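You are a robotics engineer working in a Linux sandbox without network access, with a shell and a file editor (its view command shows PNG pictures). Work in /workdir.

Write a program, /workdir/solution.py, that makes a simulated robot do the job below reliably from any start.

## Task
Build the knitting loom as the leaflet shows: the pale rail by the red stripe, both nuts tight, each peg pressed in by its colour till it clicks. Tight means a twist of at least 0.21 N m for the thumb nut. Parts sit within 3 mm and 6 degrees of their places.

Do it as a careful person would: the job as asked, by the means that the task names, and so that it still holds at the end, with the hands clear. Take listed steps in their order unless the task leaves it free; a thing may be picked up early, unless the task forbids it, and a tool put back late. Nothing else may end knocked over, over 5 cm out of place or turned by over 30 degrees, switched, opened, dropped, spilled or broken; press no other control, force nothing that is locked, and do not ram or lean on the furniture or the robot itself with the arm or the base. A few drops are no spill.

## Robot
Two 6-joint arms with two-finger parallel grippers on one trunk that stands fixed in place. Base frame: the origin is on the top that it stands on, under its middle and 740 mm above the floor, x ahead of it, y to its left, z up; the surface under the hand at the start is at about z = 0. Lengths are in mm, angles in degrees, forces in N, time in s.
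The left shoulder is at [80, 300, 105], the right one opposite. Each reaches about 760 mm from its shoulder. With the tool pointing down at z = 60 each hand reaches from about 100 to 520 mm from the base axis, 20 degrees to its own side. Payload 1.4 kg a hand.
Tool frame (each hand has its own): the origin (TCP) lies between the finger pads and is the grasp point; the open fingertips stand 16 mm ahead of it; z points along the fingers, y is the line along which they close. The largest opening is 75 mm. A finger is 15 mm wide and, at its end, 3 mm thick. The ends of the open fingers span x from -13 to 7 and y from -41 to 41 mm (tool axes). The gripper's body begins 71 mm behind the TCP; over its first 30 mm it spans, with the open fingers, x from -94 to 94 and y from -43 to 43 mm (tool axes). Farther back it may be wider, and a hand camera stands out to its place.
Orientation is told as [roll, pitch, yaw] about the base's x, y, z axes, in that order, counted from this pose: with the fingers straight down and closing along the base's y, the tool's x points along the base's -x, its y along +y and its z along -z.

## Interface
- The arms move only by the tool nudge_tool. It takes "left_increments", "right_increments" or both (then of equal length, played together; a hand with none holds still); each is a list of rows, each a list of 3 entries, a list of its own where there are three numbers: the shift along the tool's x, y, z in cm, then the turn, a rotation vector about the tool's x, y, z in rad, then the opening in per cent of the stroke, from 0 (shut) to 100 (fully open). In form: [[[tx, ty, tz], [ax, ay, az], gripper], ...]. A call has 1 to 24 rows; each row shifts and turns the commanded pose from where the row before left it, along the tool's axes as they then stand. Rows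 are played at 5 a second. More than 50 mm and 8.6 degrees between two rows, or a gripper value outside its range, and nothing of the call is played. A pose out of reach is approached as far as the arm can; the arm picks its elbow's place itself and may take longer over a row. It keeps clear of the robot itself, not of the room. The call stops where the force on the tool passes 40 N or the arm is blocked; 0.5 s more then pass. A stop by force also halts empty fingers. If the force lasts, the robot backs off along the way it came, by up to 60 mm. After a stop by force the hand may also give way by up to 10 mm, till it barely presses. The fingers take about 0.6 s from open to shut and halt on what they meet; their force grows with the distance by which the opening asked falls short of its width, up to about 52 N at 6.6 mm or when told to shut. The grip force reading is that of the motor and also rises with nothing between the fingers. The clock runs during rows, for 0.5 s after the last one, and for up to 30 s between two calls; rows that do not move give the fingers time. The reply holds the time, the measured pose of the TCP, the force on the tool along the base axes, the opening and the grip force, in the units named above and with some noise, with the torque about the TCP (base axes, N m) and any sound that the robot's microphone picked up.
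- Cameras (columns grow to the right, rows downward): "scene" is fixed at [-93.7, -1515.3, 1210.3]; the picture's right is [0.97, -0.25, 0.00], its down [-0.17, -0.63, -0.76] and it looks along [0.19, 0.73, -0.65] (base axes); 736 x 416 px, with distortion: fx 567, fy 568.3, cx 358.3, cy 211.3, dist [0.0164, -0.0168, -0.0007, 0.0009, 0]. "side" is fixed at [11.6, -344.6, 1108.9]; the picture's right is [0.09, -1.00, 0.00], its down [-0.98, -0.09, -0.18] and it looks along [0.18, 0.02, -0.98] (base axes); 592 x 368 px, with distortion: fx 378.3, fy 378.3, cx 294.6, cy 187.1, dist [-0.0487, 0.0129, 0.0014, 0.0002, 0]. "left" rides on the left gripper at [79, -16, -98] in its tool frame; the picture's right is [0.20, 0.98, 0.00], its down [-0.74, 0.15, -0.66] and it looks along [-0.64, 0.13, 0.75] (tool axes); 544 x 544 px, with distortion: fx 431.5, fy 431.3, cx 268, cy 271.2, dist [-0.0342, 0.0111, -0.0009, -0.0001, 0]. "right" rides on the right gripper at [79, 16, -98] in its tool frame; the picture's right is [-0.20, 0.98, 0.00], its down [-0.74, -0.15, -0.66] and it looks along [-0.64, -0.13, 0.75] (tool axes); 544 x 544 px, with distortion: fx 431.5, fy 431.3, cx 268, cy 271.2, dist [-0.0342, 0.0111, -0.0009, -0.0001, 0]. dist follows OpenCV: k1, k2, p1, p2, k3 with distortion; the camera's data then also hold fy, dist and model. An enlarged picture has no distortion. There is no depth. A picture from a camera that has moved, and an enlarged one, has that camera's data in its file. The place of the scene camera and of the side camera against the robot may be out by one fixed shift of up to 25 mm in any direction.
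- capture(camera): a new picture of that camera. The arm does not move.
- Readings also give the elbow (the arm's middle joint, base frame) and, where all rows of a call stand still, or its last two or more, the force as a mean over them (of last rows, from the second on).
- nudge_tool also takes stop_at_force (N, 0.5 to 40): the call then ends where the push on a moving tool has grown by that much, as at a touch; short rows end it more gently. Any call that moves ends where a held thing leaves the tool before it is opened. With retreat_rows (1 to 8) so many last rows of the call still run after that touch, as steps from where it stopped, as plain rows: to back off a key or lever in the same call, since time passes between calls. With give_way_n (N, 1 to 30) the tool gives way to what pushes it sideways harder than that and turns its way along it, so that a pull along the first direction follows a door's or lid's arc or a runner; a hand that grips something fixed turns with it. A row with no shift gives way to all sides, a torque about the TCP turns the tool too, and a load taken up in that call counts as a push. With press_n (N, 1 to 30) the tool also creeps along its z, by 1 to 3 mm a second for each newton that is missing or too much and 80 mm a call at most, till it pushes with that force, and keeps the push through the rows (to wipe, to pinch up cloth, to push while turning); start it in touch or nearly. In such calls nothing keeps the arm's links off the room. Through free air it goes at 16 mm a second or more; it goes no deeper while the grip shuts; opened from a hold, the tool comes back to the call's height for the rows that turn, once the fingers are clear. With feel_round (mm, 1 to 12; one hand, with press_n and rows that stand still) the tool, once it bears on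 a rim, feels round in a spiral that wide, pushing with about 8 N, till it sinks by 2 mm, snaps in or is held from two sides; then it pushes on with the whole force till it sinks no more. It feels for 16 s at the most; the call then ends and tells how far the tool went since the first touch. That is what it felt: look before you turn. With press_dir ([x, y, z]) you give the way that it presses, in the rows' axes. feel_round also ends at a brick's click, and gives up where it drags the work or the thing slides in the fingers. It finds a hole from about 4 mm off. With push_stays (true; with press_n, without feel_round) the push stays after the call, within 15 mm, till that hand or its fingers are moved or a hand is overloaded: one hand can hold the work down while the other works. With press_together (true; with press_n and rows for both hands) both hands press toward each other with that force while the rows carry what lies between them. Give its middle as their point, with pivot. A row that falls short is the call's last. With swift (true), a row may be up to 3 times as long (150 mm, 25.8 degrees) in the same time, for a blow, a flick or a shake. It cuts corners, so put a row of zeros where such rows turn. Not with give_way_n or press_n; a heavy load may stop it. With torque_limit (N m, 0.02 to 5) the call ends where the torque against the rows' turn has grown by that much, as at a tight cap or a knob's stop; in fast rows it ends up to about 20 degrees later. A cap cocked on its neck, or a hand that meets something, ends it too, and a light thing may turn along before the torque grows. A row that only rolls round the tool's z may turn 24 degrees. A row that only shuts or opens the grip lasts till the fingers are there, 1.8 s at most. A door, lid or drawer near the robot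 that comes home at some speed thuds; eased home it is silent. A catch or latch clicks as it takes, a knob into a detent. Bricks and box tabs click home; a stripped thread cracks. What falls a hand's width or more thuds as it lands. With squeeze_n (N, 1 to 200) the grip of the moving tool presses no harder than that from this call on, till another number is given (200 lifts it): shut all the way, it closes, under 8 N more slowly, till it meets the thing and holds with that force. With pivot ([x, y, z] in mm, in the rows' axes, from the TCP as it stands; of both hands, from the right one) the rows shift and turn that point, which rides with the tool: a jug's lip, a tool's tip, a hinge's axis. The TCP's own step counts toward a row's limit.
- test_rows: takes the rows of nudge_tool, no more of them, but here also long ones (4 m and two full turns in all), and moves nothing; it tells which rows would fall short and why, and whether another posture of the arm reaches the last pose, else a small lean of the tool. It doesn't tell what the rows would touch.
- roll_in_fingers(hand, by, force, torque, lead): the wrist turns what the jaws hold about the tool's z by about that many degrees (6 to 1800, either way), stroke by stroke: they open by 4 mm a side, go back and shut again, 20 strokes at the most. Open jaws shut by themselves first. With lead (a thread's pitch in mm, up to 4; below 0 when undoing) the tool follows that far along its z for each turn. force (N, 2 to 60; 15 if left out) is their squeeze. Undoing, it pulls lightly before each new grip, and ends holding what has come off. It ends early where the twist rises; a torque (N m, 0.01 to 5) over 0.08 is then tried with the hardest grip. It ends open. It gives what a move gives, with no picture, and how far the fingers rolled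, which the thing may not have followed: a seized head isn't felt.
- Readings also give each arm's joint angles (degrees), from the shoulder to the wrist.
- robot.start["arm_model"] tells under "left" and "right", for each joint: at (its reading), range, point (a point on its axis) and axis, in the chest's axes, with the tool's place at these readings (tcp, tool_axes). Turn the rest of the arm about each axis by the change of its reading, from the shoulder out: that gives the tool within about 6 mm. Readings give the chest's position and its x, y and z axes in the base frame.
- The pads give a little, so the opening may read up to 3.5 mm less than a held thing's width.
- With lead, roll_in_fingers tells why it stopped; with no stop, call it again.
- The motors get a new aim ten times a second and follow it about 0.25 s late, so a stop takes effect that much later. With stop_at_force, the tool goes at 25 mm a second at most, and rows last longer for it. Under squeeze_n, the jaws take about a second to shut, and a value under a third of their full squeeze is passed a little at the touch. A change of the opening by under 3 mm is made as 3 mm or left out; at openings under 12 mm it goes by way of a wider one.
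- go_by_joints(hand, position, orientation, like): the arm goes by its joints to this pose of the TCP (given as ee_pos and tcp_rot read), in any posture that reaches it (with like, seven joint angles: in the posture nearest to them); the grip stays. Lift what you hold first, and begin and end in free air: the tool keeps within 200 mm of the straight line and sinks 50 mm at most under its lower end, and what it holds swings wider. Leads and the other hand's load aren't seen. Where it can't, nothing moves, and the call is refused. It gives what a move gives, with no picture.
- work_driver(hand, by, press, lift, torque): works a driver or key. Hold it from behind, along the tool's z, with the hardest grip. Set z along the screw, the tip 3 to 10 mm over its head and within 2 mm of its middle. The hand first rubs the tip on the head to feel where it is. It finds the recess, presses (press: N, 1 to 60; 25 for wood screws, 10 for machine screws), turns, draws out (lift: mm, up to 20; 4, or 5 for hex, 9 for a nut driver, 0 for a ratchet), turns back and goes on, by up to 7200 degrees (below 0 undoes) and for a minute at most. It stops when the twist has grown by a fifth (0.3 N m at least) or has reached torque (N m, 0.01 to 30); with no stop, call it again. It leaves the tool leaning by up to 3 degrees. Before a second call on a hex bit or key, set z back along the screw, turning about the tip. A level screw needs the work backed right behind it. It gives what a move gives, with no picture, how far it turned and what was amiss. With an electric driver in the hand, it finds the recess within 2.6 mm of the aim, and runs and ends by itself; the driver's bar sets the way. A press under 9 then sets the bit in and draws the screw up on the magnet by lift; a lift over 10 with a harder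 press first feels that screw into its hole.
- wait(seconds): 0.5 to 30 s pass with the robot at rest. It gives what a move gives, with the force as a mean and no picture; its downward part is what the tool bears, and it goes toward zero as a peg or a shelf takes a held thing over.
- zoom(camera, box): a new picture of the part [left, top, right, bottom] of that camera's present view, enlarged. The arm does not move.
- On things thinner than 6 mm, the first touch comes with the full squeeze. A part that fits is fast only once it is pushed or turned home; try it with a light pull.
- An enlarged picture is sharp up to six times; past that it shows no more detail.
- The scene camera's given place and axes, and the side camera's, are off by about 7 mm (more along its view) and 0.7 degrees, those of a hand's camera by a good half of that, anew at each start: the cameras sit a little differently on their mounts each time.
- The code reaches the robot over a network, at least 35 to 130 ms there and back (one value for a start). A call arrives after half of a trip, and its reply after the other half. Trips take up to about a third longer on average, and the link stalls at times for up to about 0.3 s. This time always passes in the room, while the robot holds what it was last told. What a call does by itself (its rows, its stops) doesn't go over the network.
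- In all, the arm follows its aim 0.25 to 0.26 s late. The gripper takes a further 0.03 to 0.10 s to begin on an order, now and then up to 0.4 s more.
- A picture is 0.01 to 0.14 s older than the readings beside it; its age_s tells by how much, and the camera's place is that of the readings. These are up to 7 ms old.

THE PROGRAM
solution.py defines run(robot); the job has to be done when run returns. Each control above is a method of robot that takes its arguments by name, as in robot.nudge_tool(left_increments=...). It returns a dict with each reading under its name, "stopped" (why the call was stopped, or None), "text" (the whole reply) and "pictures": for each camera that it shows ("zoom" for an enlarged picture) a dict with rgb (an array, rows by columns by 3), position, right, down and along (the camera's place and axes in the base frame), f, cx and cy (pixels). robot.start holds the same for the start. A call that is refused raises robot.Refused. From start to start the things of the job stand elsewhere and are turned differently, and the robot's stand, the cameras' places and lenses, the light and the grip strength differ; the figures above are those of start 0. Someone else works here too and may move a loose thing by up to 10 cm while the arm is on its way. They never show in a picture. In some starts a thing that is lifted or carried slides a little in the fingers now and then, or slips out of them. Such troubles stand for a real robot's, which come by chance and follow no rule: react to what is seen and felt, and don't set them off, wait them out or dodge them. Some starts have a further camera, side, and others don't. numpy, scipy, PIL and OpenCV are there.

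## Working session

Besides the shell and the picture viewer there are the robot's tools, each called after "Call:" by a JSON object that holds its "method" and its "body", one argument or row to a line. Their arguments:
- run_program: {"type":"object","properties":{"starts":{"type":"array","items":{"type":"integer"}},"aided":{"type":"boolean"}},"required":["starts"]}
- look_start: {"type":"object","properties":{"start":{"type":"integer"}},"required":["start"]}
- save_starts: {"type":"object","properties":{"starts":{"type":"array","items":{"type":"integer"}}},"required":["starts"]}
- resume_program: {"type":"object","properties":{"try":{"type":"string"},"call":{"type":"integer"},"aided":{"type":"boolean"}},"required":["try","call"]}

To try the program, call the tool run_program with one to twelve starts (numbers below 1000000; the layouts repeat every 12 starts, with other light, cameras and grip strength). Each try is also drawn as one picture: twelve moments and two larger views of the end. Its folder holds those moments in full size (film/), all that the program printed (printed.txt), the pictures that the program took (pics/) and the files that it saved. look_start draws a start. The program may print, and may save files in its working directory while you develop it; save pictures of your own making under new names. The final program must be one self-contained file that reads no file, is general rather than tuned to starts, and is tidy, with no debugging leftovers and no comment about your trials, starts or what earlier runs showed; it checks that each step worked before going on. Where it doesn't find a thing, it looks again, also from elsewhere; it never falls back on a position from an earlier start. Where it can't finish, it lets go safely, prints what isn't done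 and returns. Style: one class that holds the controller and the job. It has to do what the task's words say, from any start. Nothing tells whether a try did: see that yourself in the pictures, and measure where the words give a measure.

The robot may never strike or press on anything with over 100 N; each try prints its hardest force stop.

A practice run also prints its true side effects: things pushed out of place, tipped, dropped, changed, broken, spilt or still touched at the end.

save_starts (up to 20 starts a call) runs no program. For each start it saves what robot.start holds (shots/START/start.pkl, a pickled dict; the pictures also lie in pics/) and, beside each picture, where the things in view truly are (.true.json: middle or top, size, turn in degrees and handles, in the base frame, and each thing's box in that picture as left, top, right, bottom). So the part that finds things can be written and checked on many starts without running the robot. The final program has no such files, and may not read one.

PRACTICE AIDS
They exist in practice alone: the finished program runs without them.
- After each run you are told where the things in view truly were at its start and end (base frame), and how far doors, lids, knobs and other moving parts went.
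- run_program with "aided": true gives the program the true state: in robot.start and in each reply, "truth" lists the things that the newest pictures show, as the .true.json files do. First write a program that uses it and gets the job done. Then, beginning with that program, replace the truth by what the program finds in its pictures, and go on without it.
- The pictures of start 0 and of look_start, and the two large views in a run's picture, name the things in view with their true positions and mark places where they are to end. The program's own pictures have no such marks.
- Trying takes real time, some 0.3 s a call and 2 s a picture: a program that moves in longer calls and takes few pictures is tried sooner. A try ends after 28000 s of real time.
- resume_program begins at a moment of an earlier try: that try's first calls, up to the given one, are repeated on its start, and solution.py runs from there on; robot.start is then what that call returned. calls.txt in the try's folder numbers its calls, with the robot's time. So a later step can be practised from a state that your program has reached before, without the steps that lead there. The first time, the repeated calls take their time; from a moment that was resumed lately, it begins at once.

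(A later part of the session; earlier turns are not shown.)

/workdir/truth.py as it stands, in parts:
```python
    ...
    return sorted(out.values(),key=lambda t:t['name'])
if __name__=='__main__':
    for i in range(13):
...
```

Call:
{"method": "run_program", "body": {
  "starts": [0],
  "aided": true
}}

```text
start 0: the program ran to its end; ended at 4 s after 4 calls; force stops 0; side effects: none; picture: runs/002_start0/film.png
truly, at the start (base frame, mm): knitting loom stand middle [275.0, -252.0, 41.0], turned -93.0 degrees; pale rail middle [386.0, -237.0, 11.0], turned -91.0 degrees; dark rail middle [469.0, -269.0, 11.0], turned -85.0 degrees; clamp bar middle [167.0, -125.0, 7.0], turned -14.0 degrees; clamp bar middle [462.0, -21.0, 7.0], turned -128.0 degrees; orange loom peg middle [243.0, -466.0, 34.0], turned 90.0 degrees; teal loom peg middle [358.0, -522.0, 7.0], turned 126.0 degrees; orange loom peg middle [243.0, -508.0, 34.0], turned 90.0 degrees; teal loom peg middle [383.0, -604.0, 7.0], turned 90.0 degrees; orange loom peg middle [177.0, -615.0, 7.0], turned -78.0 degrees; teal loom peg middle [89.0, -442.0, 7.0], turned -14.0 degrees; orange loom peg middle [386.0, -459.0, 7.0], turned -137.0 degrees; teal loom peg middle [288.0, -634.0, 34.0], turned 90.0 degrees; orange loom peg middle [288.0, -550.0, 34.0], turned 90.0 degrees; teal loom peg middle [243.0, -592.0, 34.0], turned 90.0 degrees; thumb nut middle [62.0, 85.0, 8.0], turned 148.0 degrees
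truly, at the end (base frame, mm): knitting loom stand middle [275.0, -252.0, 41.0], turned -93.0 degrees; pale rail middle [386.0, -237.0, 11.0], turned -91.0 degrees; dark rail middle [469.0, -269.0, 11.0], turned -85.0 degrees; clamp bar middle [167.0, -125.0, 7.0], turned -14.0 degrees; clamp bar middle [462.0, -21.0, 7.0], turned -128.0 degrees; orange loom peg middle [243.0, -466.0, 34.0], turned 90.0 degrees; teal loom peg middle [358.0, -522.0, 7.0], turned 126.0 degrees; orange loom peg middle [243.0, -508.0, 34.0], turned 90.0 degrees; teal loom peg middle [383.0, -604.0, 7.0], turned 90.0 degrees; orange loom peg middle [177.0, -615.0, 7.0], turned -78.0 degrees; teal loom peg middle [89.0, -442.0, 7.0], turned -14.0 degrees; orange loom peg middle [386.0, -459.0, 7.0], turned -137.0 degrees; teal loom peg middle [288.0, -634.0, 34.0], turned 90.0 degrees; orange loom peg middle [288.0, -550.0, 34.0], turned 90.0 degrees; teal loom peg middle [243.0, -592.0, 34.0], turned 90.0 degrees; thumb nut middle [62.0, 85.0, 8.0], turned 148.0 degrees
2.0, 85.0, 8.0], 'size': [30.0, 30.0, 15.0], 'yaw': 148.0, 'tilt': 0, 'foot_top_z': [0.0, 15.0]}]
t: 1.6
left_ee_pos: [397.6, 296.2, 148.9]
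left_tcp_rot: [-0.5, 0.0, 0.4]
left_force: [0.0, 0.5, 0.7]
left_torque: [0.0, -0.01, 0.0]
left_width: 74.9
left_gripper_force: 0.0
left_joint angles: [0.3, 25.5, 0.0, 67.8, 86.7, 89.5, 0.7]
left_elbow: [194.0, 299.1, 343.2]
right_ee_pos: [368.3, -296.5, 169.3]
right_tcp_rot: [0.5, -3.3, -0.5]
right_force: [5.8, 0.7, 1.8]
right_torque: [0.0, -0.36, 0.01]
right_width: 74.9
right_gripper_force: 0.0
right_joint angles: [0.3, 15.8, 0.0, 75.9, 85.0, 89.5, 0.8]
right_elbow: [152.0, -300.0, 359.0]
right hand out of reach, approached as far as the arm can: row 5 (row 5: joint 4 at its end (1 is at the shoulder); short by 11.0 mm and 0.0 degrees)
right joints allow a turn about the tool's z of: [120.0, -120.0]
chest position: [0.1, -0.0, 105.0]
chest axes: [[1.0, 0.0, 0.0], [0.0, 1.0, 0.0], [0.0, 0.0, 1.0]]
dict_keys(['stopped', 'text', 't', 'left_ee_pos', 'left_tcp_rot', 'left_force', 'left_torque', 'left_width', 'left_gripper_force', 'left_joint angles', 'left_elbow', 'right_ee_pos', 'right_tcp_rot', 'right_force', 'right_torque', 'right_width', 'right_gripper_force', 'right_joint angles', 'right_elbow', 'right hand out of reach, approached as far as the arm can', "right joints allow a turn about the tool's z of", 'chest position', 'chest axes', 'truth', 'pictures']) dict_keys([])
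t: 4.2
left_ee_pos: [397.6, 296.2, 148.9]
left_tcp_rot: [-0.5, 0.0, 0.4]
left_force: [0.7, 0.0, 0.2]
left_torque: [0.0, 0.04, 0.01]
left_width: 74.9
left_gripper_force: 0.1
left_joint angles: [0.3, 25.5, 0.0, 67.8, 86.7, 89.5, 0.7]
left_elbow: [194.0, 299.1, 343.2]
right_ee_pos: [346.7, -296.2, 219.1]
right_tcp_rot: [0.5, -17.1, -0.4]
right_force: [3.7, 0.5, 3.3]
right_torque: [0.07, 0.04, 0.02]
right_width: 74.9
right_gripper_force: 0.1
right_joint angles: [0.5, 0.8, 0.0, 81.4, 80.7, 89.7, 0.8]
right_elbow: [84.0, -299.9, 369.1]
right joints allow a turn about the tool's z of: [120.0, -120.0]
chest position: [0.1, -0.0, 105.0]
chest axes: [[1.0, 0.0, 0.0], [0.0, 1.0, 0.0], [0.0, 0.0, 1.0]]
taken dict_keys(['stopped', 'text', 'taken', 'truth', 'pictures'])
2.15 times; it has an f, cx and cy of its own {'position': array([ 243.5, -278.7,  288.9]), 'right': array([0.1958, 0.9782, 0.0685]), 'down': array([ 0.5104, -0.1613,  0.8447]), 'along': array([ 0.8374, -0.1304, -0.5309]), 'f': 925.8, 'cx': 256.5, 'cy': 589.3, 'age_s': 0.021, 'rgb': (544, 544, 3)}
```

```bash
cd /workdir; ls -R runs/002_start0; head -c 600 runs/002_start0/printed.txt; cat runs/002_start0/calls.txt; python3 -c "import mujoco; print(mujoco.__version__)"
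```

```text
runs/002_start0:
calls.txt
film
film.png
pics
printed.txt
solution.py

runs/002_start0/film:
00_0s.png
01_0s.png
02_0s.png
03_0s.png
04_0s.png
05_0s.png
06_4s.png
07_4s.png
08_4s.png
09_4s.png
10_4s.png
11_4s.png

runs/002_start0/pics:
000_left.json
000_left.png
000_right.json
000_right.png
000_scene.json
000_scene.png
000_side.json
000_side.png
003_right.json
003_right.png
004_zoom.json
004_zoom.png
['Refused', 'start']
[{'name': 'knitting loom stand', 'centre': [275.0, -252.0, 41.0], 'size': [320.0, 120.0, 82.0], 'yaw': -93.0, 'tilt': 0, 'foot_top_z': [0.0, 82.0]}, {'name': 'pale rail', 'centre': [386.0, -237.0, 11.0], 'size': [300.0, 26.0, 22.0], 'yaw': -91.0, 'tilt': 0, 'foot_top_z': [0.0, 22.0]}, {'name': 'dark rail', 'centre': [469.0, -269.0, 11.0], 'size': [300.0, 26.0, 22.0], 'yaw': -85.0, 'tilt': 0, 'foot_top_z': [0.0, 22.0]}, {'name': 'clamp bar', 'centre': [167.0, -125.0, 7.0], 'size': [26.0, 88.0, 14.0], 'yaw': -14.0, 'tilt': 0, 'foot_top_z': [0.0, 14.0]}, {'name': 'clamp bar',1 1.6 s nudge_tool
2 4.2 s nudge_tool
3 4.2 s capture
4 4.3 s zoom
3.10.0
```

View /workdir/runs/002_start0/film.png

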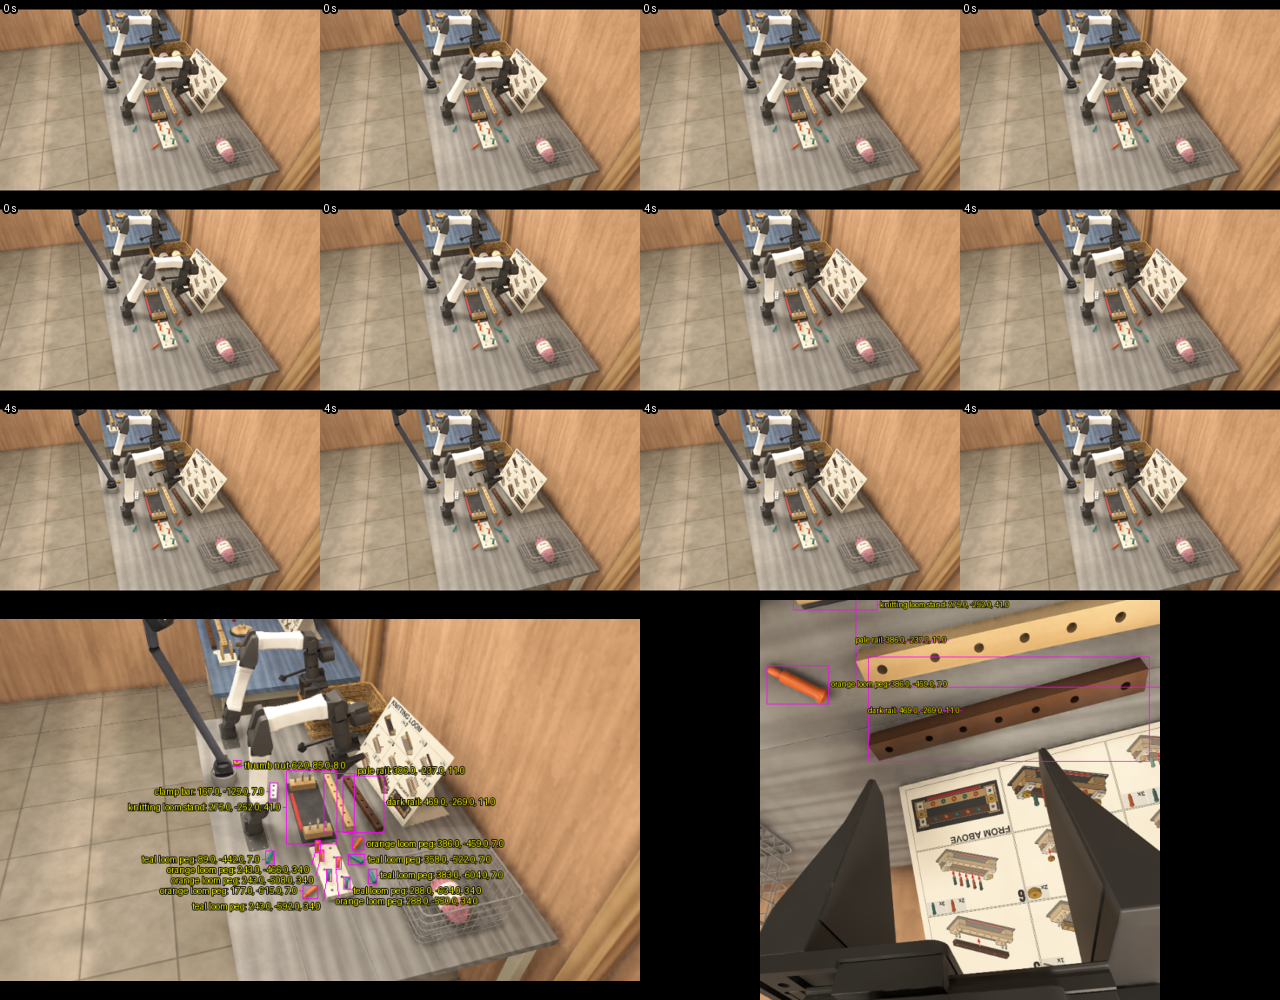

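```bash
cd /workdir; cat > solution.py <<'E'
import numpy as np, pickle, cv2, time, sys, os
def run(robot):
    r=robot.zoom(camera='scene',box=[180,35,335,205])
    r=robot.zoom(camera='scene',box=[290,170,420,270])
    r=robot.go_by_joints(hand='right',position=[330,-300,300],orientation=[0,-40,0]); print(r['text'])
    robot.capture(camera='right')
    r=robot.go_by_joints(hand='right',position=[380,-250,330],orientation=[0,-50,0]); print(r['text'])
    robot.capture(camera='right')
    r=robot.go_by_joints(hand='right',position=[400,-250,330],orientation=[0,-30,0]); print(r['text'])
    robot.capture(camera='right')
    for b in ([120,20,330,230],[250,20,460,230],[120,150,330,360],[250,150,460,360]):
        robot.zoom(camera='right',box=b)
E
```

```text
(no output)
```

Call:
{"method": "run_program", "body": {
  "starts": [1]
}}

```text
start 1: the program crashed; ended at 3 s after 7 calls; force stops 0; side effects: none; picture: runs/003_start1/film.png
truly, at the start (base frame, mm): knitting loom stand middle [243.0, -218.0, 41.0], turned -102.0 degrees; pale rail middle [412.0, -198.0, 11.0], turned -89.0 degrees; dark rail middle [466.0, -298.0, 11.0], turned 88.0 degrees; clamp bar middle [85.0, -39.0, 7.0], turned -2.0 degrees; clamp bar middle [261.0, 16.0, 7.0], turned 84.0 degrees; orange loom peg middle [324.0, -420.0, 7.0], turned -180.0 degrees; teal loom peg middle [386.0, -513.0, 7.0], turned 4.0 degrees; orange loom peg middle [243.0, -508.0, 34.0], turned 90.0 degrees; teal loom peg middle [433.0, -566.0, 7.0], turned -81.0 degrees; orange loom peg middle [112.0, -631.0, 7.0], turned -77.0 degrees; teal loom peg middle [243.0, -550.0, 34.0], turned 90.0 degrees; orange loom peg middle [327.0, -476.0, 7.0], turned 84.0 degrees; teal loom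 peg middle [366.0, -576.0, 7.0], turned -65.0 degrees; orange loom peg middle [288.0, -550.0, 34.0], turned 90.0 degrees; teal loom peg middle [243.0, -592.0, 34.0], turned 90.0 degrees; thumb nut middle [249.0, 236.0, 8.0], turned 77.0 degrees
truly, at the end (base frame, mm): knitting loom stand middle [243.0, -218.0, 41.0], turned -102.0 degrees; pale rail middle [412.0, -198.0, 11.0], turned -89.0 degrees; dark rail middle [466.0, -298.0, 11.0], turned 88.0 degrees; clamp bar middle [85.0, -39.0, 7.0], turned -2.0 degrees; clamp bar middle [261.0, 16.0, 7.0], turned 84.0 degrees; orange loom peg middle [324.0, -420.0, 7.0], turned -180.0 degrees; teal loom peg middle [386.0, -513.0, 7.0], turned 4.0 degrees; orange loom peg middle [243.0, -508.0, 34.0], turned 90.0 degrees; teal loom peg middle [433.0, -566.0, 7.0], turned -81.0 degrees; orange loom peg middle [112.0, -631.0, 7.0], turned -77.0 degrees; teal loom peg middle [243.0, -550.0, 34.0], turned 90.0 degrees; orange loom peg middle [327.0, -476.0, 7.0], turned 84.0 degrees; teal loom peg middle [366.0, -576.0, 7.0], turned -65.0 degrees; orange loom peg middle [288.0, -550.0, 34.0], turned 90.0 degrees; teal loom peg middle [243.0, -592.0, 34.0], turned 90.0 degrees; thumb nut middle [249.0, 236.0, 8.0], turned 77.0 degrees
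t: 1.6
left_ee_pos: [398.7, 297.0, 131.6]
left_tcp_rot: [-0.5, -0.3, 0.4]
left_force: [1.1, -0.7, 0.3]
left_torque: [0.0, -0.02, 0.01]
left_width: 75.0
left_gripper_force: 0.1
left_joint angles: [0.2, 24.8, 0.0, 72.7, 82.1, 89.5, 0.6]
left_elbow: [190.9, 300.0, 345.2]
right_ee_pos: [330.6, -300.4, 298.6]
right_tcp_rot: [-1.1, -39.7, 2.6]
right_force: [-0.1, -0.9, -2.0]
right_torque: [-0.03, 0.0, 0.05]
right_width: 75.0
right_gripper_force: 0.0
right_joint angles: [-0.2, -15.4, 0.0, 82.1, 73.7, 89.3, -2.1]
right_elbow: [10.0, -299.7, 359.9]
chest position: [0.0, 0.1, 105.0]
chest axes: [[1.0, 0.0, 0.0], [0.0, 1.0, 0.0], [0.0, 0.0, 1.0]]
t: 2.6
left_ee_pos: [398.7, 296.9, 131.6]
left_tcp_rot: [-0.5, -0.3, 0.4]
left_force: [-0.5, -1.2, -1.1]
left_torque: [0.01, -0.01, 0.0]
left_width: 75.0
left_gripper_force: 0.1
left_joint angles: [0.2, 24.8, 0.0, 72.7, 82.1, 89.5, 0.6]
left_elbow: [190.9, 300.0, 345.2]
right_ee_pos: [374.7, -248.5, 325.8]
right_tcp_rot: [-0.2, -48.3, 2.1]
right_force: [-1.6, -0.9, -3.1]
right_torque: [-0.03, 0.05, 0.05]
right_width: 75.0
right_gripper_force: 0.1
right_joint angles: [12.4, -10.7, 0.0, 76.6, 66.3, 97.8, 6.9]
right_elbow: [32.0, -306.0, 363.9]
chest position: [0.0, 0.1, 105.0]
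chest axes: [[1.0, 0.0, 0.0], [0.0, 1.0, 0.0], [0.0, 0.0, 1.0]]
Traceback (most recent call last):
  File "solution.py", line 9, in run
    r=robot.go_by_joints(hand='right',position=[400,-250,330],orientation=[0,-30,0]); print(r['text'])
Refused: it found no way there; nothing moved
```

```bash
cd /workdir; ls runs/003_start1/pics; cat > mont.py <<'E'
import sys,cv2,numpy as np
def mont(files,out,cols=3,size=None,rot=False,label=True):
    ims=[]
    for f in files:
        im=cv2.imread(f) if isinstance(f,str) else f
        if rot: im=im[::-1,::-1].copy()
        if size: s=size/max(im.shape[:2]); im=cv2.resize(im,None,fx=s,fy=s,interpolation=cv2.INTER_AREA if s<1 else cv2.INTER_CUBIC)
        if label and isinstance(f,str):
            cv2.putText(im,f.split('/')[-1][:-4],(3,14),0,0.5,(0,0,0),3);cv2.putText(im,f.split('/')[-1][:-4],(3,14),0,0.5,(0,255,255),1)
        ims.append(im)
    h=max(i.shape[0] for i in ims); w=max(i.shape[1] for i in ims)
    cols=min(cols,len(ims))
    rows=(len(ims)+cols-1)//cols
    M=np.zeros((rows*h,cols*w,3),np.uint8)
    for k,i in enumerate(ims):
        M[k//cols*h:k//cols*h+i.shape[0],k%cols*w:k%cols*w+i.shape[1]]=i
    cv2.imwrite(out,M)
if __name__=='__main__':
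    a=sys.argv[1:]
    rot='-r' in a
    a=[x for x in a if x!='-r']
    mont(a[3:],a[0],int(a[1]),int(a[2]) or None,rot)
E
python3 mont.py v/a.png 2 800 runs/003_start1/pics/00[1-9]*.png
```

```text
000_left.json
000_left.png
000_right.json
000_right.png
000_scene.json
000_scene.png
000_side.json
000_side.png
001_zoom.json
001_zoom.png
002_zoom.json
002_zoom.png
004_right.json
004_right.png
006_right.json
006_right.png
```

View /workdir/v/a.png

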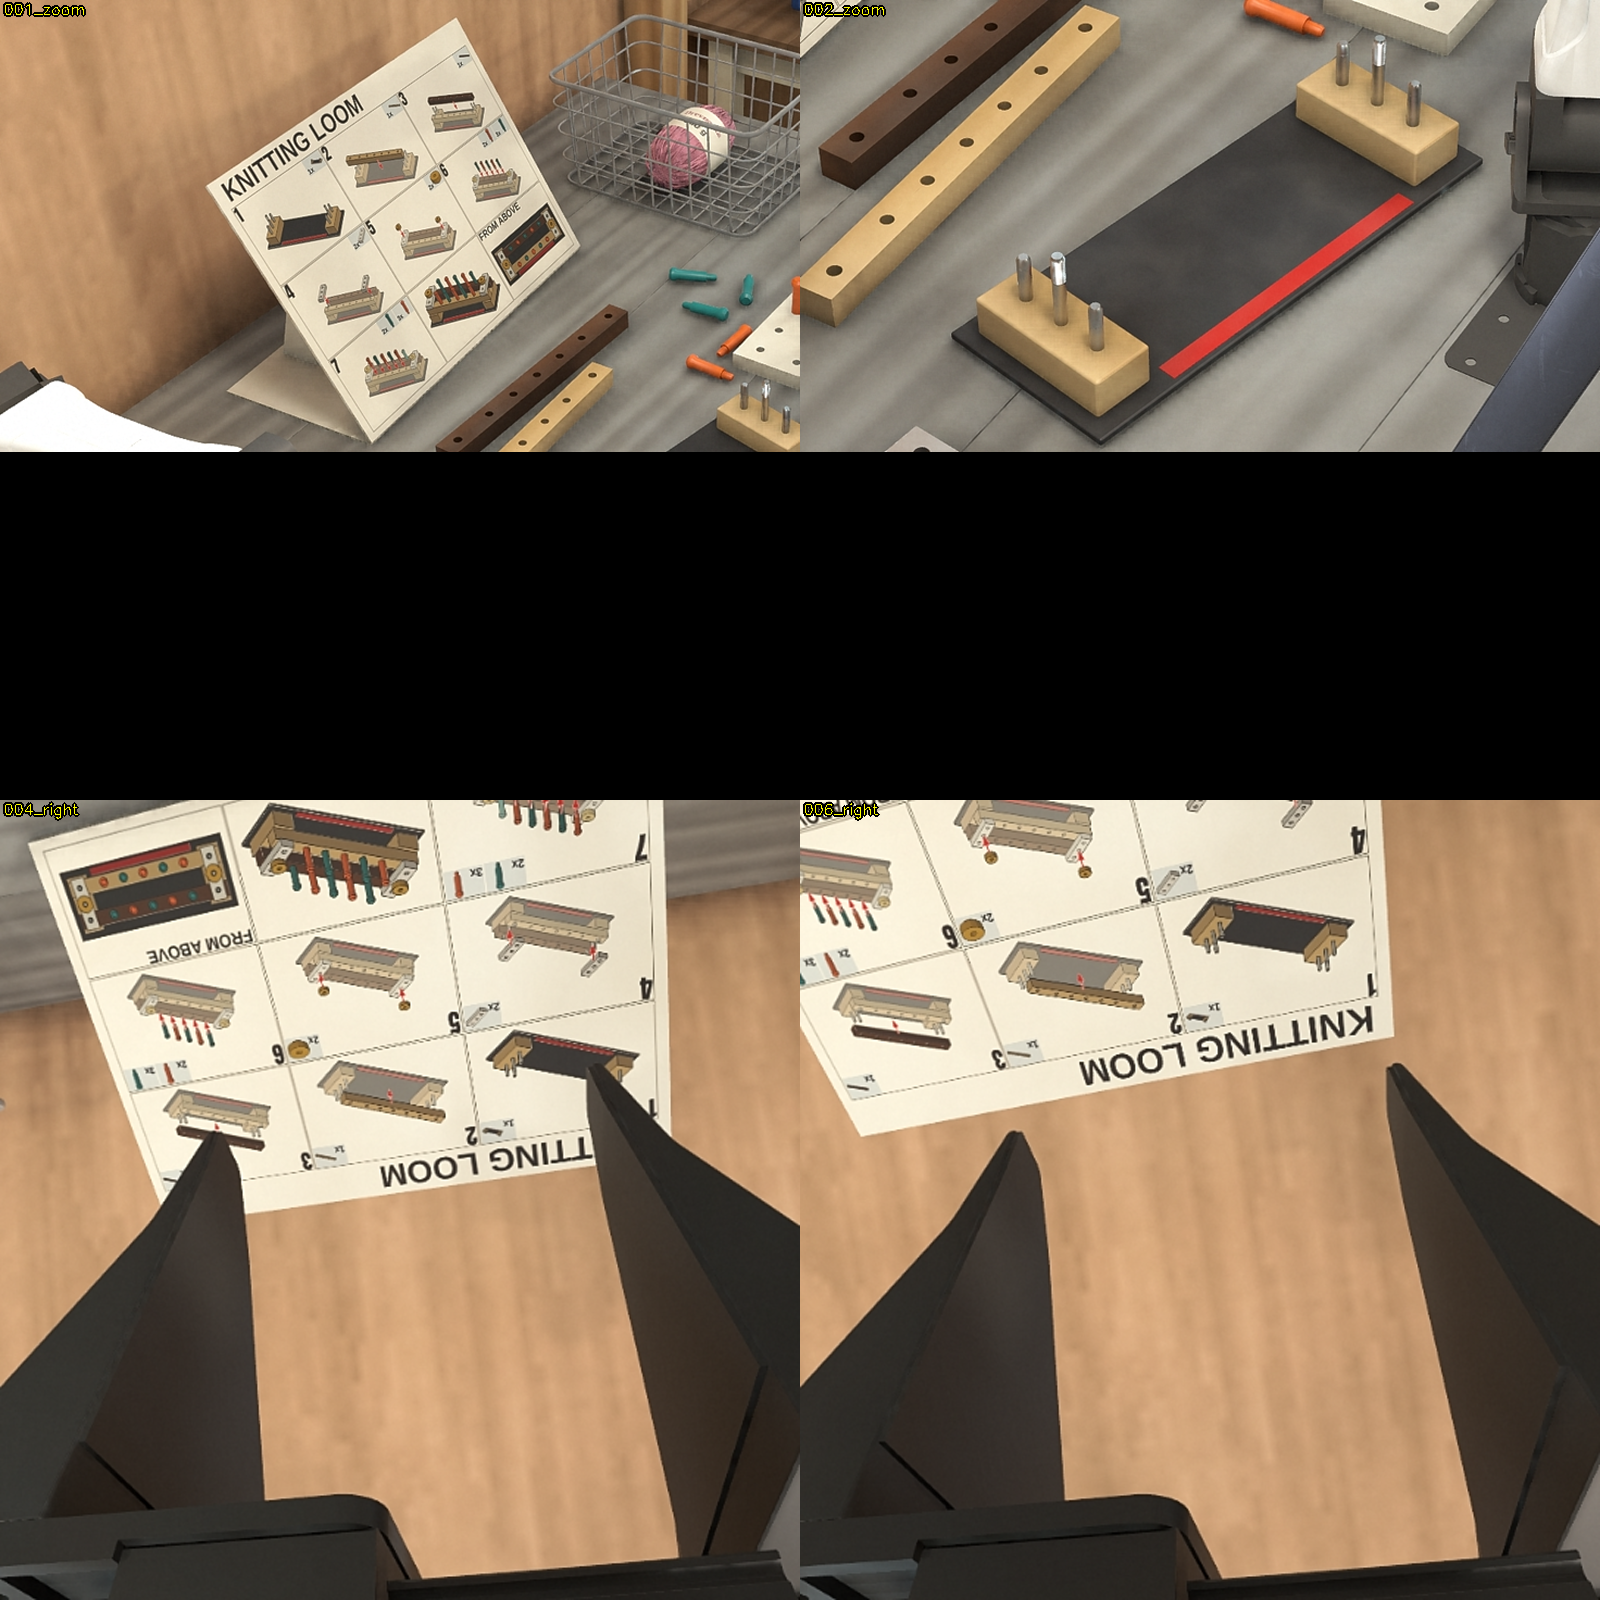

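```bash
cd /workdir; cat > solution.py <<'E'
import numpy as np, pickle, cv2, time, sys, os
def run(robot):
    r=robot.go_by_joints(hand='right',position=[330,-300,300],orientation=[0,-36,0])
    robot.capture(camera='right')
    for b in ([10,0,290,280],[200,0,480,280]):
        robot.zoom(camera='right',box=b)
E
```

```text
(no output)
```

Call:
{"method": "run_program", "body": {
  "starts": [1,100]
}}

```text
start 1: the program ran to its end; ended at 2 s after 4 calls; force stops 0; side effects: none; picture: runs/004_start1/film.png
truly, at the start (base frame, mm): knitting loom stand middle [243.0, -218.0, 41.0], turned -102.0 degrees; pale rail middle [412.0, -198.0, 11.0], turned -89.0 degrees; dark rail middle [466.0, -298.0, 11.0], turned 88.0 degrees; clamp bar middle [85.0, -39.0, 7.0], turned -2.0 degrees; clamp bar middle [261.0, 16.0, 7.0], turned 84.0 degrees; orange loom peg middle [324.0, -420.0, 7.0], turned -180.0 degrees; teal loom peg middle [386.0, -513.0, 7.0], turned 4.0 degrees; orange loom peg middle [243.0, -508.0, 34.0], turned 90.0 degrees; teal loom peg middle [433.0, -566.0, 7.0], turned -81.0 degrees; orange loom peg middle [112.0, -631.0, 7.0], turned -77.0 degrees; teal loom peg middle [243.0, -550.0, 34.0], turned 90.0 degrees; orange loom peg middle [327.0, -476.0, 7.0], turned 84.0 degrees; teal loom peg middle [366.0, -576.0, 7.0], turned -65.0 degrees; orange loom peg middle [288.0, -550.0, 34.0], turned 90.0 degrees; teal loom peg middle [243.0, -592.0, 34.0], turned 90.0 degrees; thumb nut middle [249.0, 236.0, 8.0], turned 77.0 degrees
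truly, at the end (base frame, mm): knitting loom stand middle [243.0, -218.0, 41.0], turned -102.0 degrees; pale rail middle [412.0, -198.0, 11.0], turned -89.0 degrees; dark rail middle [466.0, -298.0, 11.0], turned 88.0 degrees; clamp bar middle [85.0, -39.0, 7.0], turned -2.0 degrees; clamp bar middle [261.0, 16.0, 7.0], turned 84.0 degrees; orange loom peg middle [324.0, -420.0, 7.0], turned -180.0 degrees; teal loom peg middle [386.0, -513.0, 7.0], turned 4.0 degrees; orange loom peg middle [243.0, -508.0, 34.0], turned 90.0 degrees; teal loom peg middle [433.0, -566.0, 7.0], turned -81.0 degrees; orange loom peg middle [112.0, -631.0, 7.0], turned -77.0 degrees; teal loom peg middle [243.0, -550.0, 34.0], turned 90.0 degrees; orange loom peg middle [327.0, -476.0, 7.0], turned 84.0 degrees; teal loom peg middle [366.0, -576.0, 7.0], turned -65.0 degrees; orange loom peg middle [288.0, -550.0, 34.0], turned 90.0 degrees; teal loom peg middle [243.0, -592.0, 34.0], turned 90.0 degrees; thumb nut middle [249.0, 236.0, 8.0], turned 77.0 degrees

start 100: the program ran to its end; ended at 1 s after 4 calls; force stops 0; side effects: none; picture: runs/004_start100/film.png
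truly, at the start (base frame, mm): knitting loom stand middle [280.0, -235.0, 41.0], turned -91.0 degrees; pale rail middle [390.0, -250.0, 11.0], turned -90.0 degrees; dark rail middle [446.0, -237.0, 11.0], turned -93.0 degrees; clamp bar middle [283.0, 21.0, 7.0], turned -72.0 degrees; clamp bar middle [111.0, -102.0, 7.0], turned 21.0 degrees; orange loom peg middle [131.0, -389.0, 7.0], turned 178.0 degrees; teal loom peg middle [420.0, -463.0, 7.0], turned -57.0 degrees; orange loom peg middle [149.0, -479.0, 7.0], turned 164.0 degrees; teal loom peg middle [282.0, -577.0, 34.0], turned 89.0 degrees; orange loom peg middle [130.0, -711.0, 7.0], turned 164.0 degrees; teal loom peg middle [238.0, -534.0, 34.0], turned 89.0 degrees; orange loom peg middle [337.0, -437.0, 7.0], turned -89.0 degrees; teal loom peg middle [339.0, -696.0, 7.0], turned -159.0 degrees; orange loom peg middle [283.0, -535.0, 34.0], turned 89.0 degrees; teal loom peg middle [155.0, -609.0, 7.0], turned 83.0 degrees; thumb nut middle [149.0, 85.0, 8.0], turned -37.0 degrees
truly, at the end (base frame, mm): knitting loom stand middle [280.0, -235.0, 41.0], turned -91.0 degrees; pale rail middle [390.0, -250.0, 11.0], turned -90.0 degrees; dark rail middle [446.0, -237.0, 11.0], turned -93.0 degrees; clamp bar middle [283.0, 21.0, 7.0], turned -72.0 degrees; clamp bar middle [111.0, -102.0, 7.0], turned 21.0 degrees; orange loom peg middle [131.0, -389.0, 7.0], turned 178.0 degrees; teal loom peg middle [420.0, -463.0, 7.0], turned -57.0 degrees; orange loom peg middle [149.0, -479.0, 7.0], turned 164.0 degrees; teal loom peg middle [282.0, -577.0, 34.0], turned 89.0 degrees; orange loom peg middle [130.0, -711.0, 7.0], turned 164.0 degrees; teal loom peg middle [238.0, -534.0, 34.0], turned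 89.0 degrees; orange loom peg middle [337.0, -437.0, 7.0], turned -89.0 degrees; teal loom peg middle [339.0, -696.0, 7.0], turned -159.0 degrees; orange loom peg middle [283.0, -535.0, 34.0], turned 89.0 degrees; teal loom peg middle [155.0, -609.0, 7.0], turned 83.0 degrees; thumb nut middle [149.0, 85.0, 8.0], turned -37.0 degrees
```

```bash
cd /workdir; python3 mont.py -r v/a.png 2 700 runs/004_start1/pics/00{4,3}*.png runs/004_start100/pics/00{4,3}*.png
```

```text
(no output)
```

View /workdir/v/a.png

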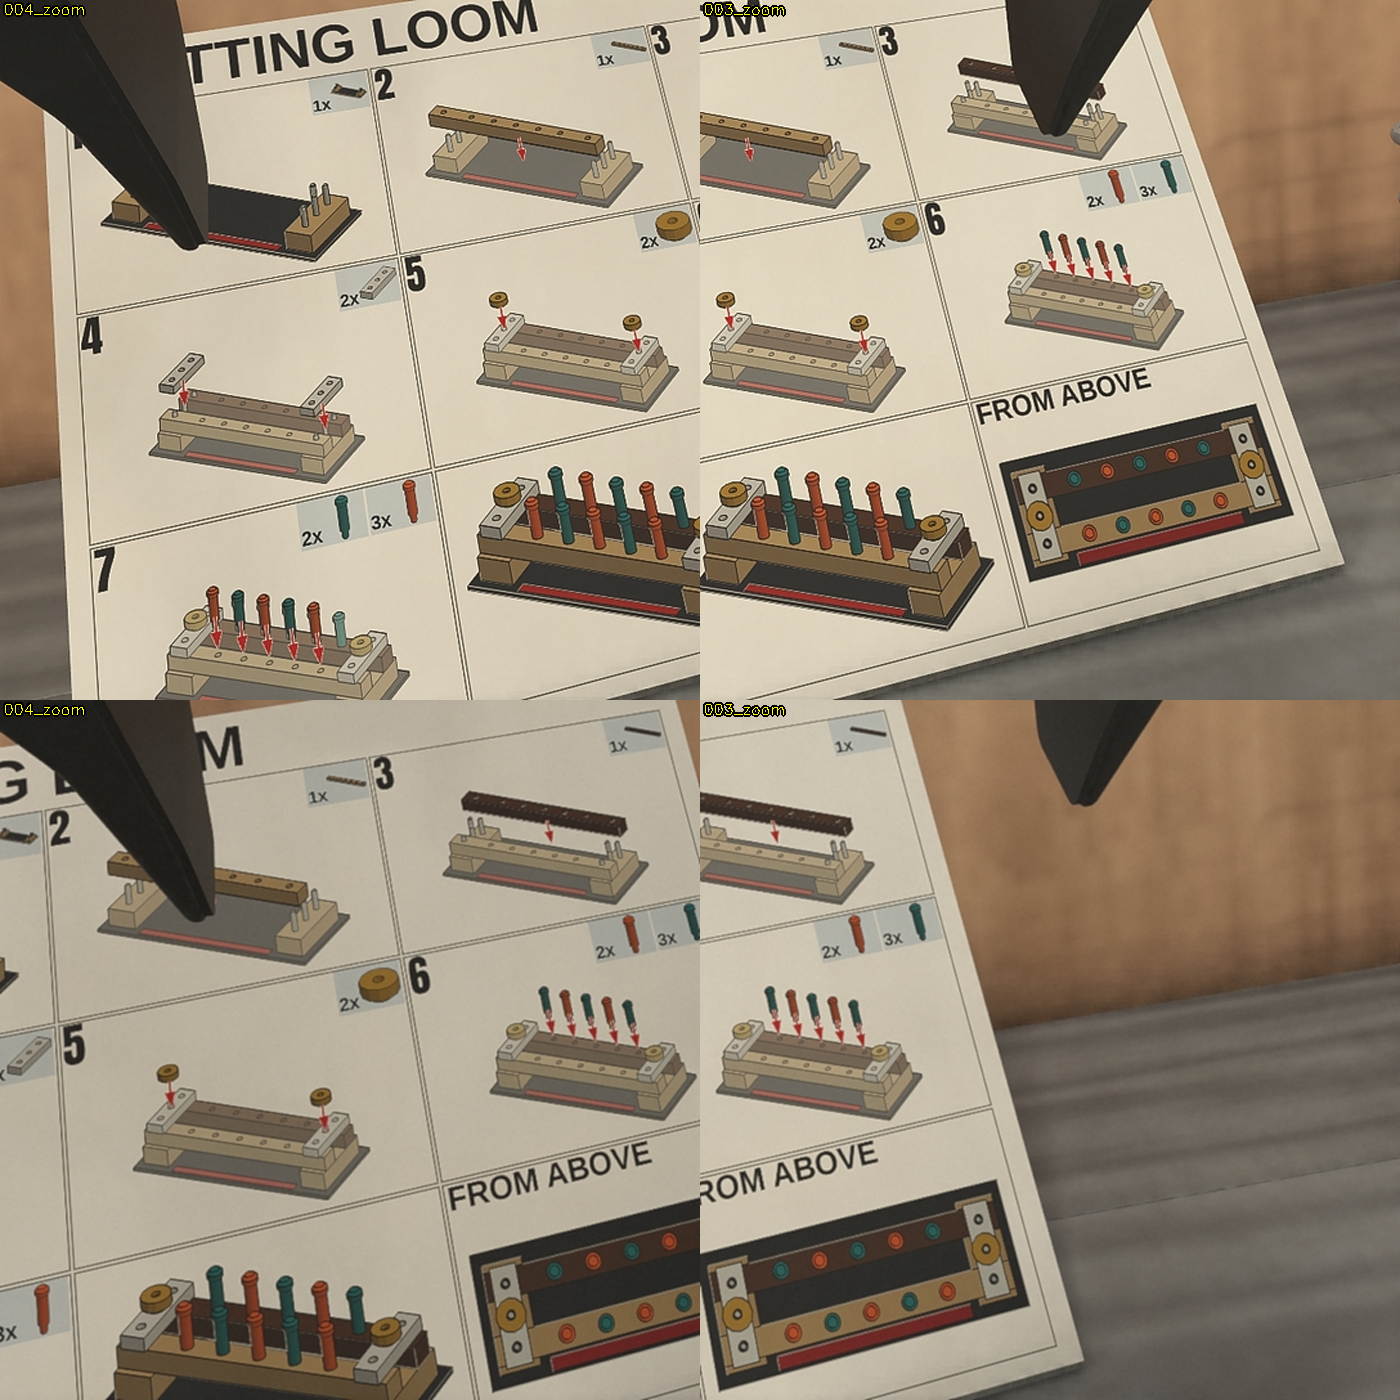

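```bash
cd /workdir; mkdir -p dev; cat > dev/base.py <<'E'
import numpy as np, pickle, cv2, time, sys, os
from scipy.spatial.transform import Rotation as Rot
np.set_printoptions(precision=2,suppress=True,linewidth=170)
DOWN=np.diag([-1.,1,-1])
def pose(R=np.eye(3),p=(0,0,0)):
    T=np.eye(4);T[:3,:3]=R;T[:3,3]=p;return T
def rv(v): return Rot.from_rotvec(v).as_matrix()
def logR(R): return Rot.from_matrix(R).as_rotvec()
def inv(T): return pose(T[:3,:3].T,-T[:3,:3].T@T[:3,3])
def rpy_pose(p,rpy): return pose(Rot.from_euler('xyz',rpy,degrees=True).as_matrix()@DOWN,p)
def pose_rpy(T): return Rot.from_matrix(T[:3,:3]@DOWN).as_euler('xyz',degrees=True)
def read_pose(r,h='right'): return rpy_pose(r[h+'_ee_pos'],r[h+'_tcp_rot'])
def read_q(r,h='right'): return np.array(r[h+'_joint angles'])[[0,1,3,4,5,6]]
def cam_pose(p): return pose(np.array([p['right'],p['down'],p['along']]).T,p['position'])
class Kin:
    def __init__(s,start,h='right'):
        m=start['arm_model'][h];I=[0,1,3,4,5,6]
        s.q0=np.array(m['at'])[I];s.rng=np.array(m['range'])[I]
        s.pt=np.array(m['point'])[I]+[0,0,105];s.ax=np.array(m['axis'])[I];s.ax/=np.linalg.norm(s.ax,axis=1)[:,None]
        s.T0=pose(Rot.from_matrix(np.array(m['tool_axes']).T).as_matrix(),np.array(m['tcp'])+[0,0,105])
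    def fk(s,q,jac=False):
        T=np.eye(4);A=[];P=[]
        for a,p,d in zip(s.ax,s.pt,np.radians(q-s.q0)):
            A.append(T[:3,:3]@a);P.append(T[:3,:3]@p+T[:3,3])
            R=cv2.Rodrigues(a*d)[0];T=T@pose(R,p-R@p)
        T=T@s.T0
        if not jac: return T
        A=np.array(A);return T,np.vstack([np.cross(A,T[:3,3]-np.array(P)).T,A.T])
    def ik(s,T,q):
        q=np.array(q,float)
        for i in range(60):
            F,J=s.fk(q,True);e=np.r_[T[:3,3]-F[:3,3],200*logR(T[:3,:3]@F[:3,:3].T)]
            if np.linalg.norm(e)<0.005:break
            J=J*np.r_[1,1,1,200,200,200][:,None]
            d=np.degrees(np.linalg.solve(J.T@J+25*np.eye(6),J.T@e));d*=min(1,20/np.abs(d).max())
            q=np.clip(q+d,s.rng[:,0],s.rng[:,1])
        return q,np.linalg.norm(e)
class Log:
    def __init__(s,robot): s._r=robot;s.start=robot.start;s.Refused=robot.Refused;s.log=[('start',{},s._strip(robot.start),time.time())]
    def _strip(s,r):
        r=dict(r);r['pictures']={c:{k:v for k,v in p.items() if k!='rgb'} for c,p in r.get('pictures',{}).items()};return r
    def __getattr__(s,n):
        def f(**k):
            r=getattr(s._r,n)(**k);s.log.append((n,k,s._strip(r),time.time()));return r
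        return f
    def note(s,**k): s.log[-1][2].update(k)
    def save(s): pickle.dump(s.log,open('log.pkl','wb'))
def extra(r):
    return [l for l in r['text'].split('\n') if not l.startswith(('left_','right_','chest','t:','right joints allow'))]
class Arm:
    def __init__(s,robot):
        s.r=robot;s.k=Kin(robot.start);s.last=robot.start;s.cmd=read_pose(robot.start);s.g=100
    def goj(s,T):
        s.last=s.r.go_by_joints(hand='right',position=T[:3,3].tolist(),orientation=pose_rpy(T).tolist());s.cmd=T.copy();s.r.note(cmd=s.cmd);return s.last
    def rows(s,Ts,**k):
        rows=[]
        for T in Ts:
            D=inv(s.cmd)@T;rows.append([(D[:3,3]/10).tolist(),logR(D[:3,:3]).tolist(),s.g]);s.cmd=T.copy()
        for i in range(0,len(rows),24):
            s.last=s.r.nudge_tool(right_increments=rows[i:i+24],**k)
            if extra(s.last): print(extra(s.last))
        s.r.note(cmd=s.cmd);return s.last
    def move(s,T,step=25,**k):
        A=s.cmd.copy();d=T[:3,3]-A[:3,3];w=logR(T[:3,:3]@A[:3,:3].T)
        n=int(max(1,np.ceil(np.linalg.norm(d)/step),np.ceil(np.linalg.norm(w)/0.13)))
        return s.rows([pose(rv(w*t)@A[:3,:3],A[:3,3]+d*t) for t in np.arange(1,n+1)/n],**k)
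    def by(s,d,**k): return s.move(pose(p=d)@s.cmd,**k)
def project(p,X):
    T=inv(cam_pose(p));X=np.atleast_2d(X)@T[:3,:3].T+T[:3,3]
    return X[:,:2]/X[:,2:]*p['f']+[p['cx'],p['cy']]
def zoom_at(robot,cam,X,half):
    p=robot.start['pictures'][cam];u=project(p,np.array(X,float))[0];h=half*p['f']/np.linalg.norm(p['position']-X)
    H,W=p['rgb'].shape[:2]
    b=[int(max(0,u[0]-h)),int(max(0,u[1]-h)),int(min(W,u[0]+h)),int(min(H,u[1]+h))]
    return robot.zoom(camera=cam,box=b)
E
cat > dev/e1.py <<'E'
def run(robot):
    robot=Log(robot)
    try: main(robot)
    finally: robot.save()
def main(robot):
    print(os.getcwd())
    a=Arm(robot);k=a.k
    T=rpy_pose([270,-250,140],[0,0,0]);a.goj(T)
    zoom_at(robot,'scene',[270,-250,200],100)
    q0=k.ik(T,read_q(a.last))[0]
    print('cmd',q0,'err',read_q(a.last)-q0)
    for i in range(2):
        r=robot.wait(seconds=1);print('wait',read_q(r)-q0)
    for j in range(6):
        out=[]
        st=[0.3,0.3,0.3,0.8,0.8,1.0][j]
        for d in [1,2,3,4,5,6,5,4,3,2,1,0,-1,-2,-1,0]:
            q=q0.copy();q[j]+=d*st
            a.rows([k.fk(q)]);out.append(k.ik(read_pose(a.last),q)[0][j]-q0[j])
        print(j,st,np.array(out))
    a.move(rpy_pose([270,-250,140],[0,0,80]))
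    zoom_at(robot,'scene',[270,-250,200],100)
    a.move(rpy_pose([270,-250,140],[0,0,-90]))
    zoom_at(robot,'scene',[270,-250,200],100)
    zoom_at(robot,'scene',[280,-380,50],45)
    zoom_at(robot,'scene',[243,-508,30],45)
    print([ (l[0],round(l[3]-robot.log[i][3],2)) for i,l in enumerate(robot.log[1:])][-12:])
E
cat dev/base.py dev/e1.py > solution.py
```

```text
(no output)
```

Call:
{"method": "run_program", "body": {
  "starts": [2],
  "aided": true
}}

```text
start 2: the program ran to its end; ended at 97 s after 106 calls; force stops 0; side effects: none; picture: runs/005_start2/film.png
truly, at the start (base frame, mm): knitting loom stand middle [280.0, -250.0, 41.0], turned -90.0 degrees; pale rail middle [380.0, -236.0, 11.0], turned -94.0 degrees; dark rail middle [441.0, -377.0, 11.0], turned -89.0 degrees; clamp bar middle [349.0, 47.0, 7.0], turned -11.0 degrees; clamp bar middle [141.0, -136.0, 7.0], turned -122.0 degrees; orange loom peg middle [146.0, -444.0, 7.0], turned 9.0 degrees; teal loom peg middle [288.0, -508.0, 34.0], turned 90.0 degrees; orange loom peg middle [243.0, -508.0, 34.0], turned 90.0 degrees; teal loom peg middle [288.0, -592.0, 34.0], turned 90.0 degrees; orange loom peg middle [131.0, -643.0, 7.0], turned -46.0 degrees; teal loom peg middle [95.0, -503.0, 7.0], turned -103.0 degrees; orange loom peg middle [338.0, -479.0, 7.0], turned -139.0 degrees; teal loom peg middle [288.0, -634.0, 34.0], turned 90.0 degrees; orange loom peg middle [288.0, -550.0, 34.0], turned 90.0 degrees; teal loom peg middle [186.0, -547.0, 7.0], turned 85.0 degrees; thumb nut middle [285.0, 22.0, 8.0], turned -54.0 degrees
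truly, at the end (base frame, mm): knitting loom stand middle [280.0, -250.0, 41.0], turned -90.0 degrees; pale rail middle [380.0, -236.0, 11.0], turned -94.0 degrees; dark rail middle [441.0, -377.0, 11.0], turned -89.0 degrees; clamp bar middle [349.0, 47.0, 7.0], turned -11.0 degrees; clamp bar middle [141.0, -136.0, 7.0], turned -122.0 degrees; orange loom peg middle [146.0, -444.0, 7.0], turned 9.0 degrees; teal loom peg middle [288.0, -508.0, 34.0], turned 90.0 degrees; orange loom peg middle [243.0, -508.0, 34.0], turned 90.0 degrees; teal loom peg middle [288.0, -592.0, 34.0], turned 90.0 degrees; orange loom peg middle [131.0, -643.0, 7.0], turned -46.0 degrees; teal loom peg middle [95.0, -503.0, 7.0], turned -103.0 degrees; orange loom peg middle [338.0, -479.0, 7.0], turned -139.0 degrees; teal loom peg middle [288.0, -634.0, 34.0], turned 90.0 degrees; orange loom peg middle [288.0, -550.0, 34.0], turned 90.0 degrees; teal loom peg middle [186.0, -547.0, 7.0], turned 85.0 degrees; thumb nut middle [285.0, 22.0, 8.0], turned -54.0 degrees
/workdir/runs/005_start2
cmd [ 11.13  -2.84 103.97  78.87  90.    11.14] err [-0.23  0.34 -0.37  1.33 -0.6  -1.04]
wait [-0.13  0.14 -0.17  0.33 -0.6  -0.54]
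wait [-0.13  0.14 -0.17  0.33 -0.6  -0.54]
0 0.3 [ 0.13  0.27  0.63  1.04  1.39  1.54  1.43  1.22  0.97  0.65  0.2  -0.07 -0.33 -0.6  -0.49 -0.21]
1 0.3 [ 0.08  0.09  0.43  0.86  1.39  1.41  1.41  1.42  1.42  0.77  0.63  0.22  0.24 -0.46 -0.46  0.06]
2 0.3 [ 0.25  0.56  0.81  1.2   1.41  1.54  1.63  1.32  0.99  0.74  0.19  0.14 -0.38 -0.5  -0.29 -0.21]
3 0.8 [ 0.17  1.13  1.81  2.6   3.4   4.32  4.39  3.81  2.7   2.2   1.2   0.39 -0.18 -0.96 -0.88 -0.71]
4 0.8 [ 0.09  0.76  1.78  2.61  3.27  4.1   4.2   3.59  2.96  2.33  1.35  0.73  0.   -0.8  -0.8  -0.51]
5 1.0 [ 0.2   1.19  2.35  3.38  4.41  5.25  5.35  4.83  3.99  2.87  1.87  0.95  0.   -1.21 -1.3  -0.78]
[('nudge_tool', 0.55), ('nudge_tool', 0.89), ('nudge_tool', 0.54), ('nudge_tool', 0.54), ('nudge_tool', 0.53), ('nudge_tool', 0.52), ('nudge_tool', 1.73), ('zoom', 1.14), ('nudge_tool', 3.5), ('zoom', 0.98), ('zoom', 0.62), ('zoom', 0.6)]
```

```bash
cd /workdir; python3 mont.py v/a.png 2 0 runs/005_start2/pics/*zoom.png
```

```text
(no output)
```

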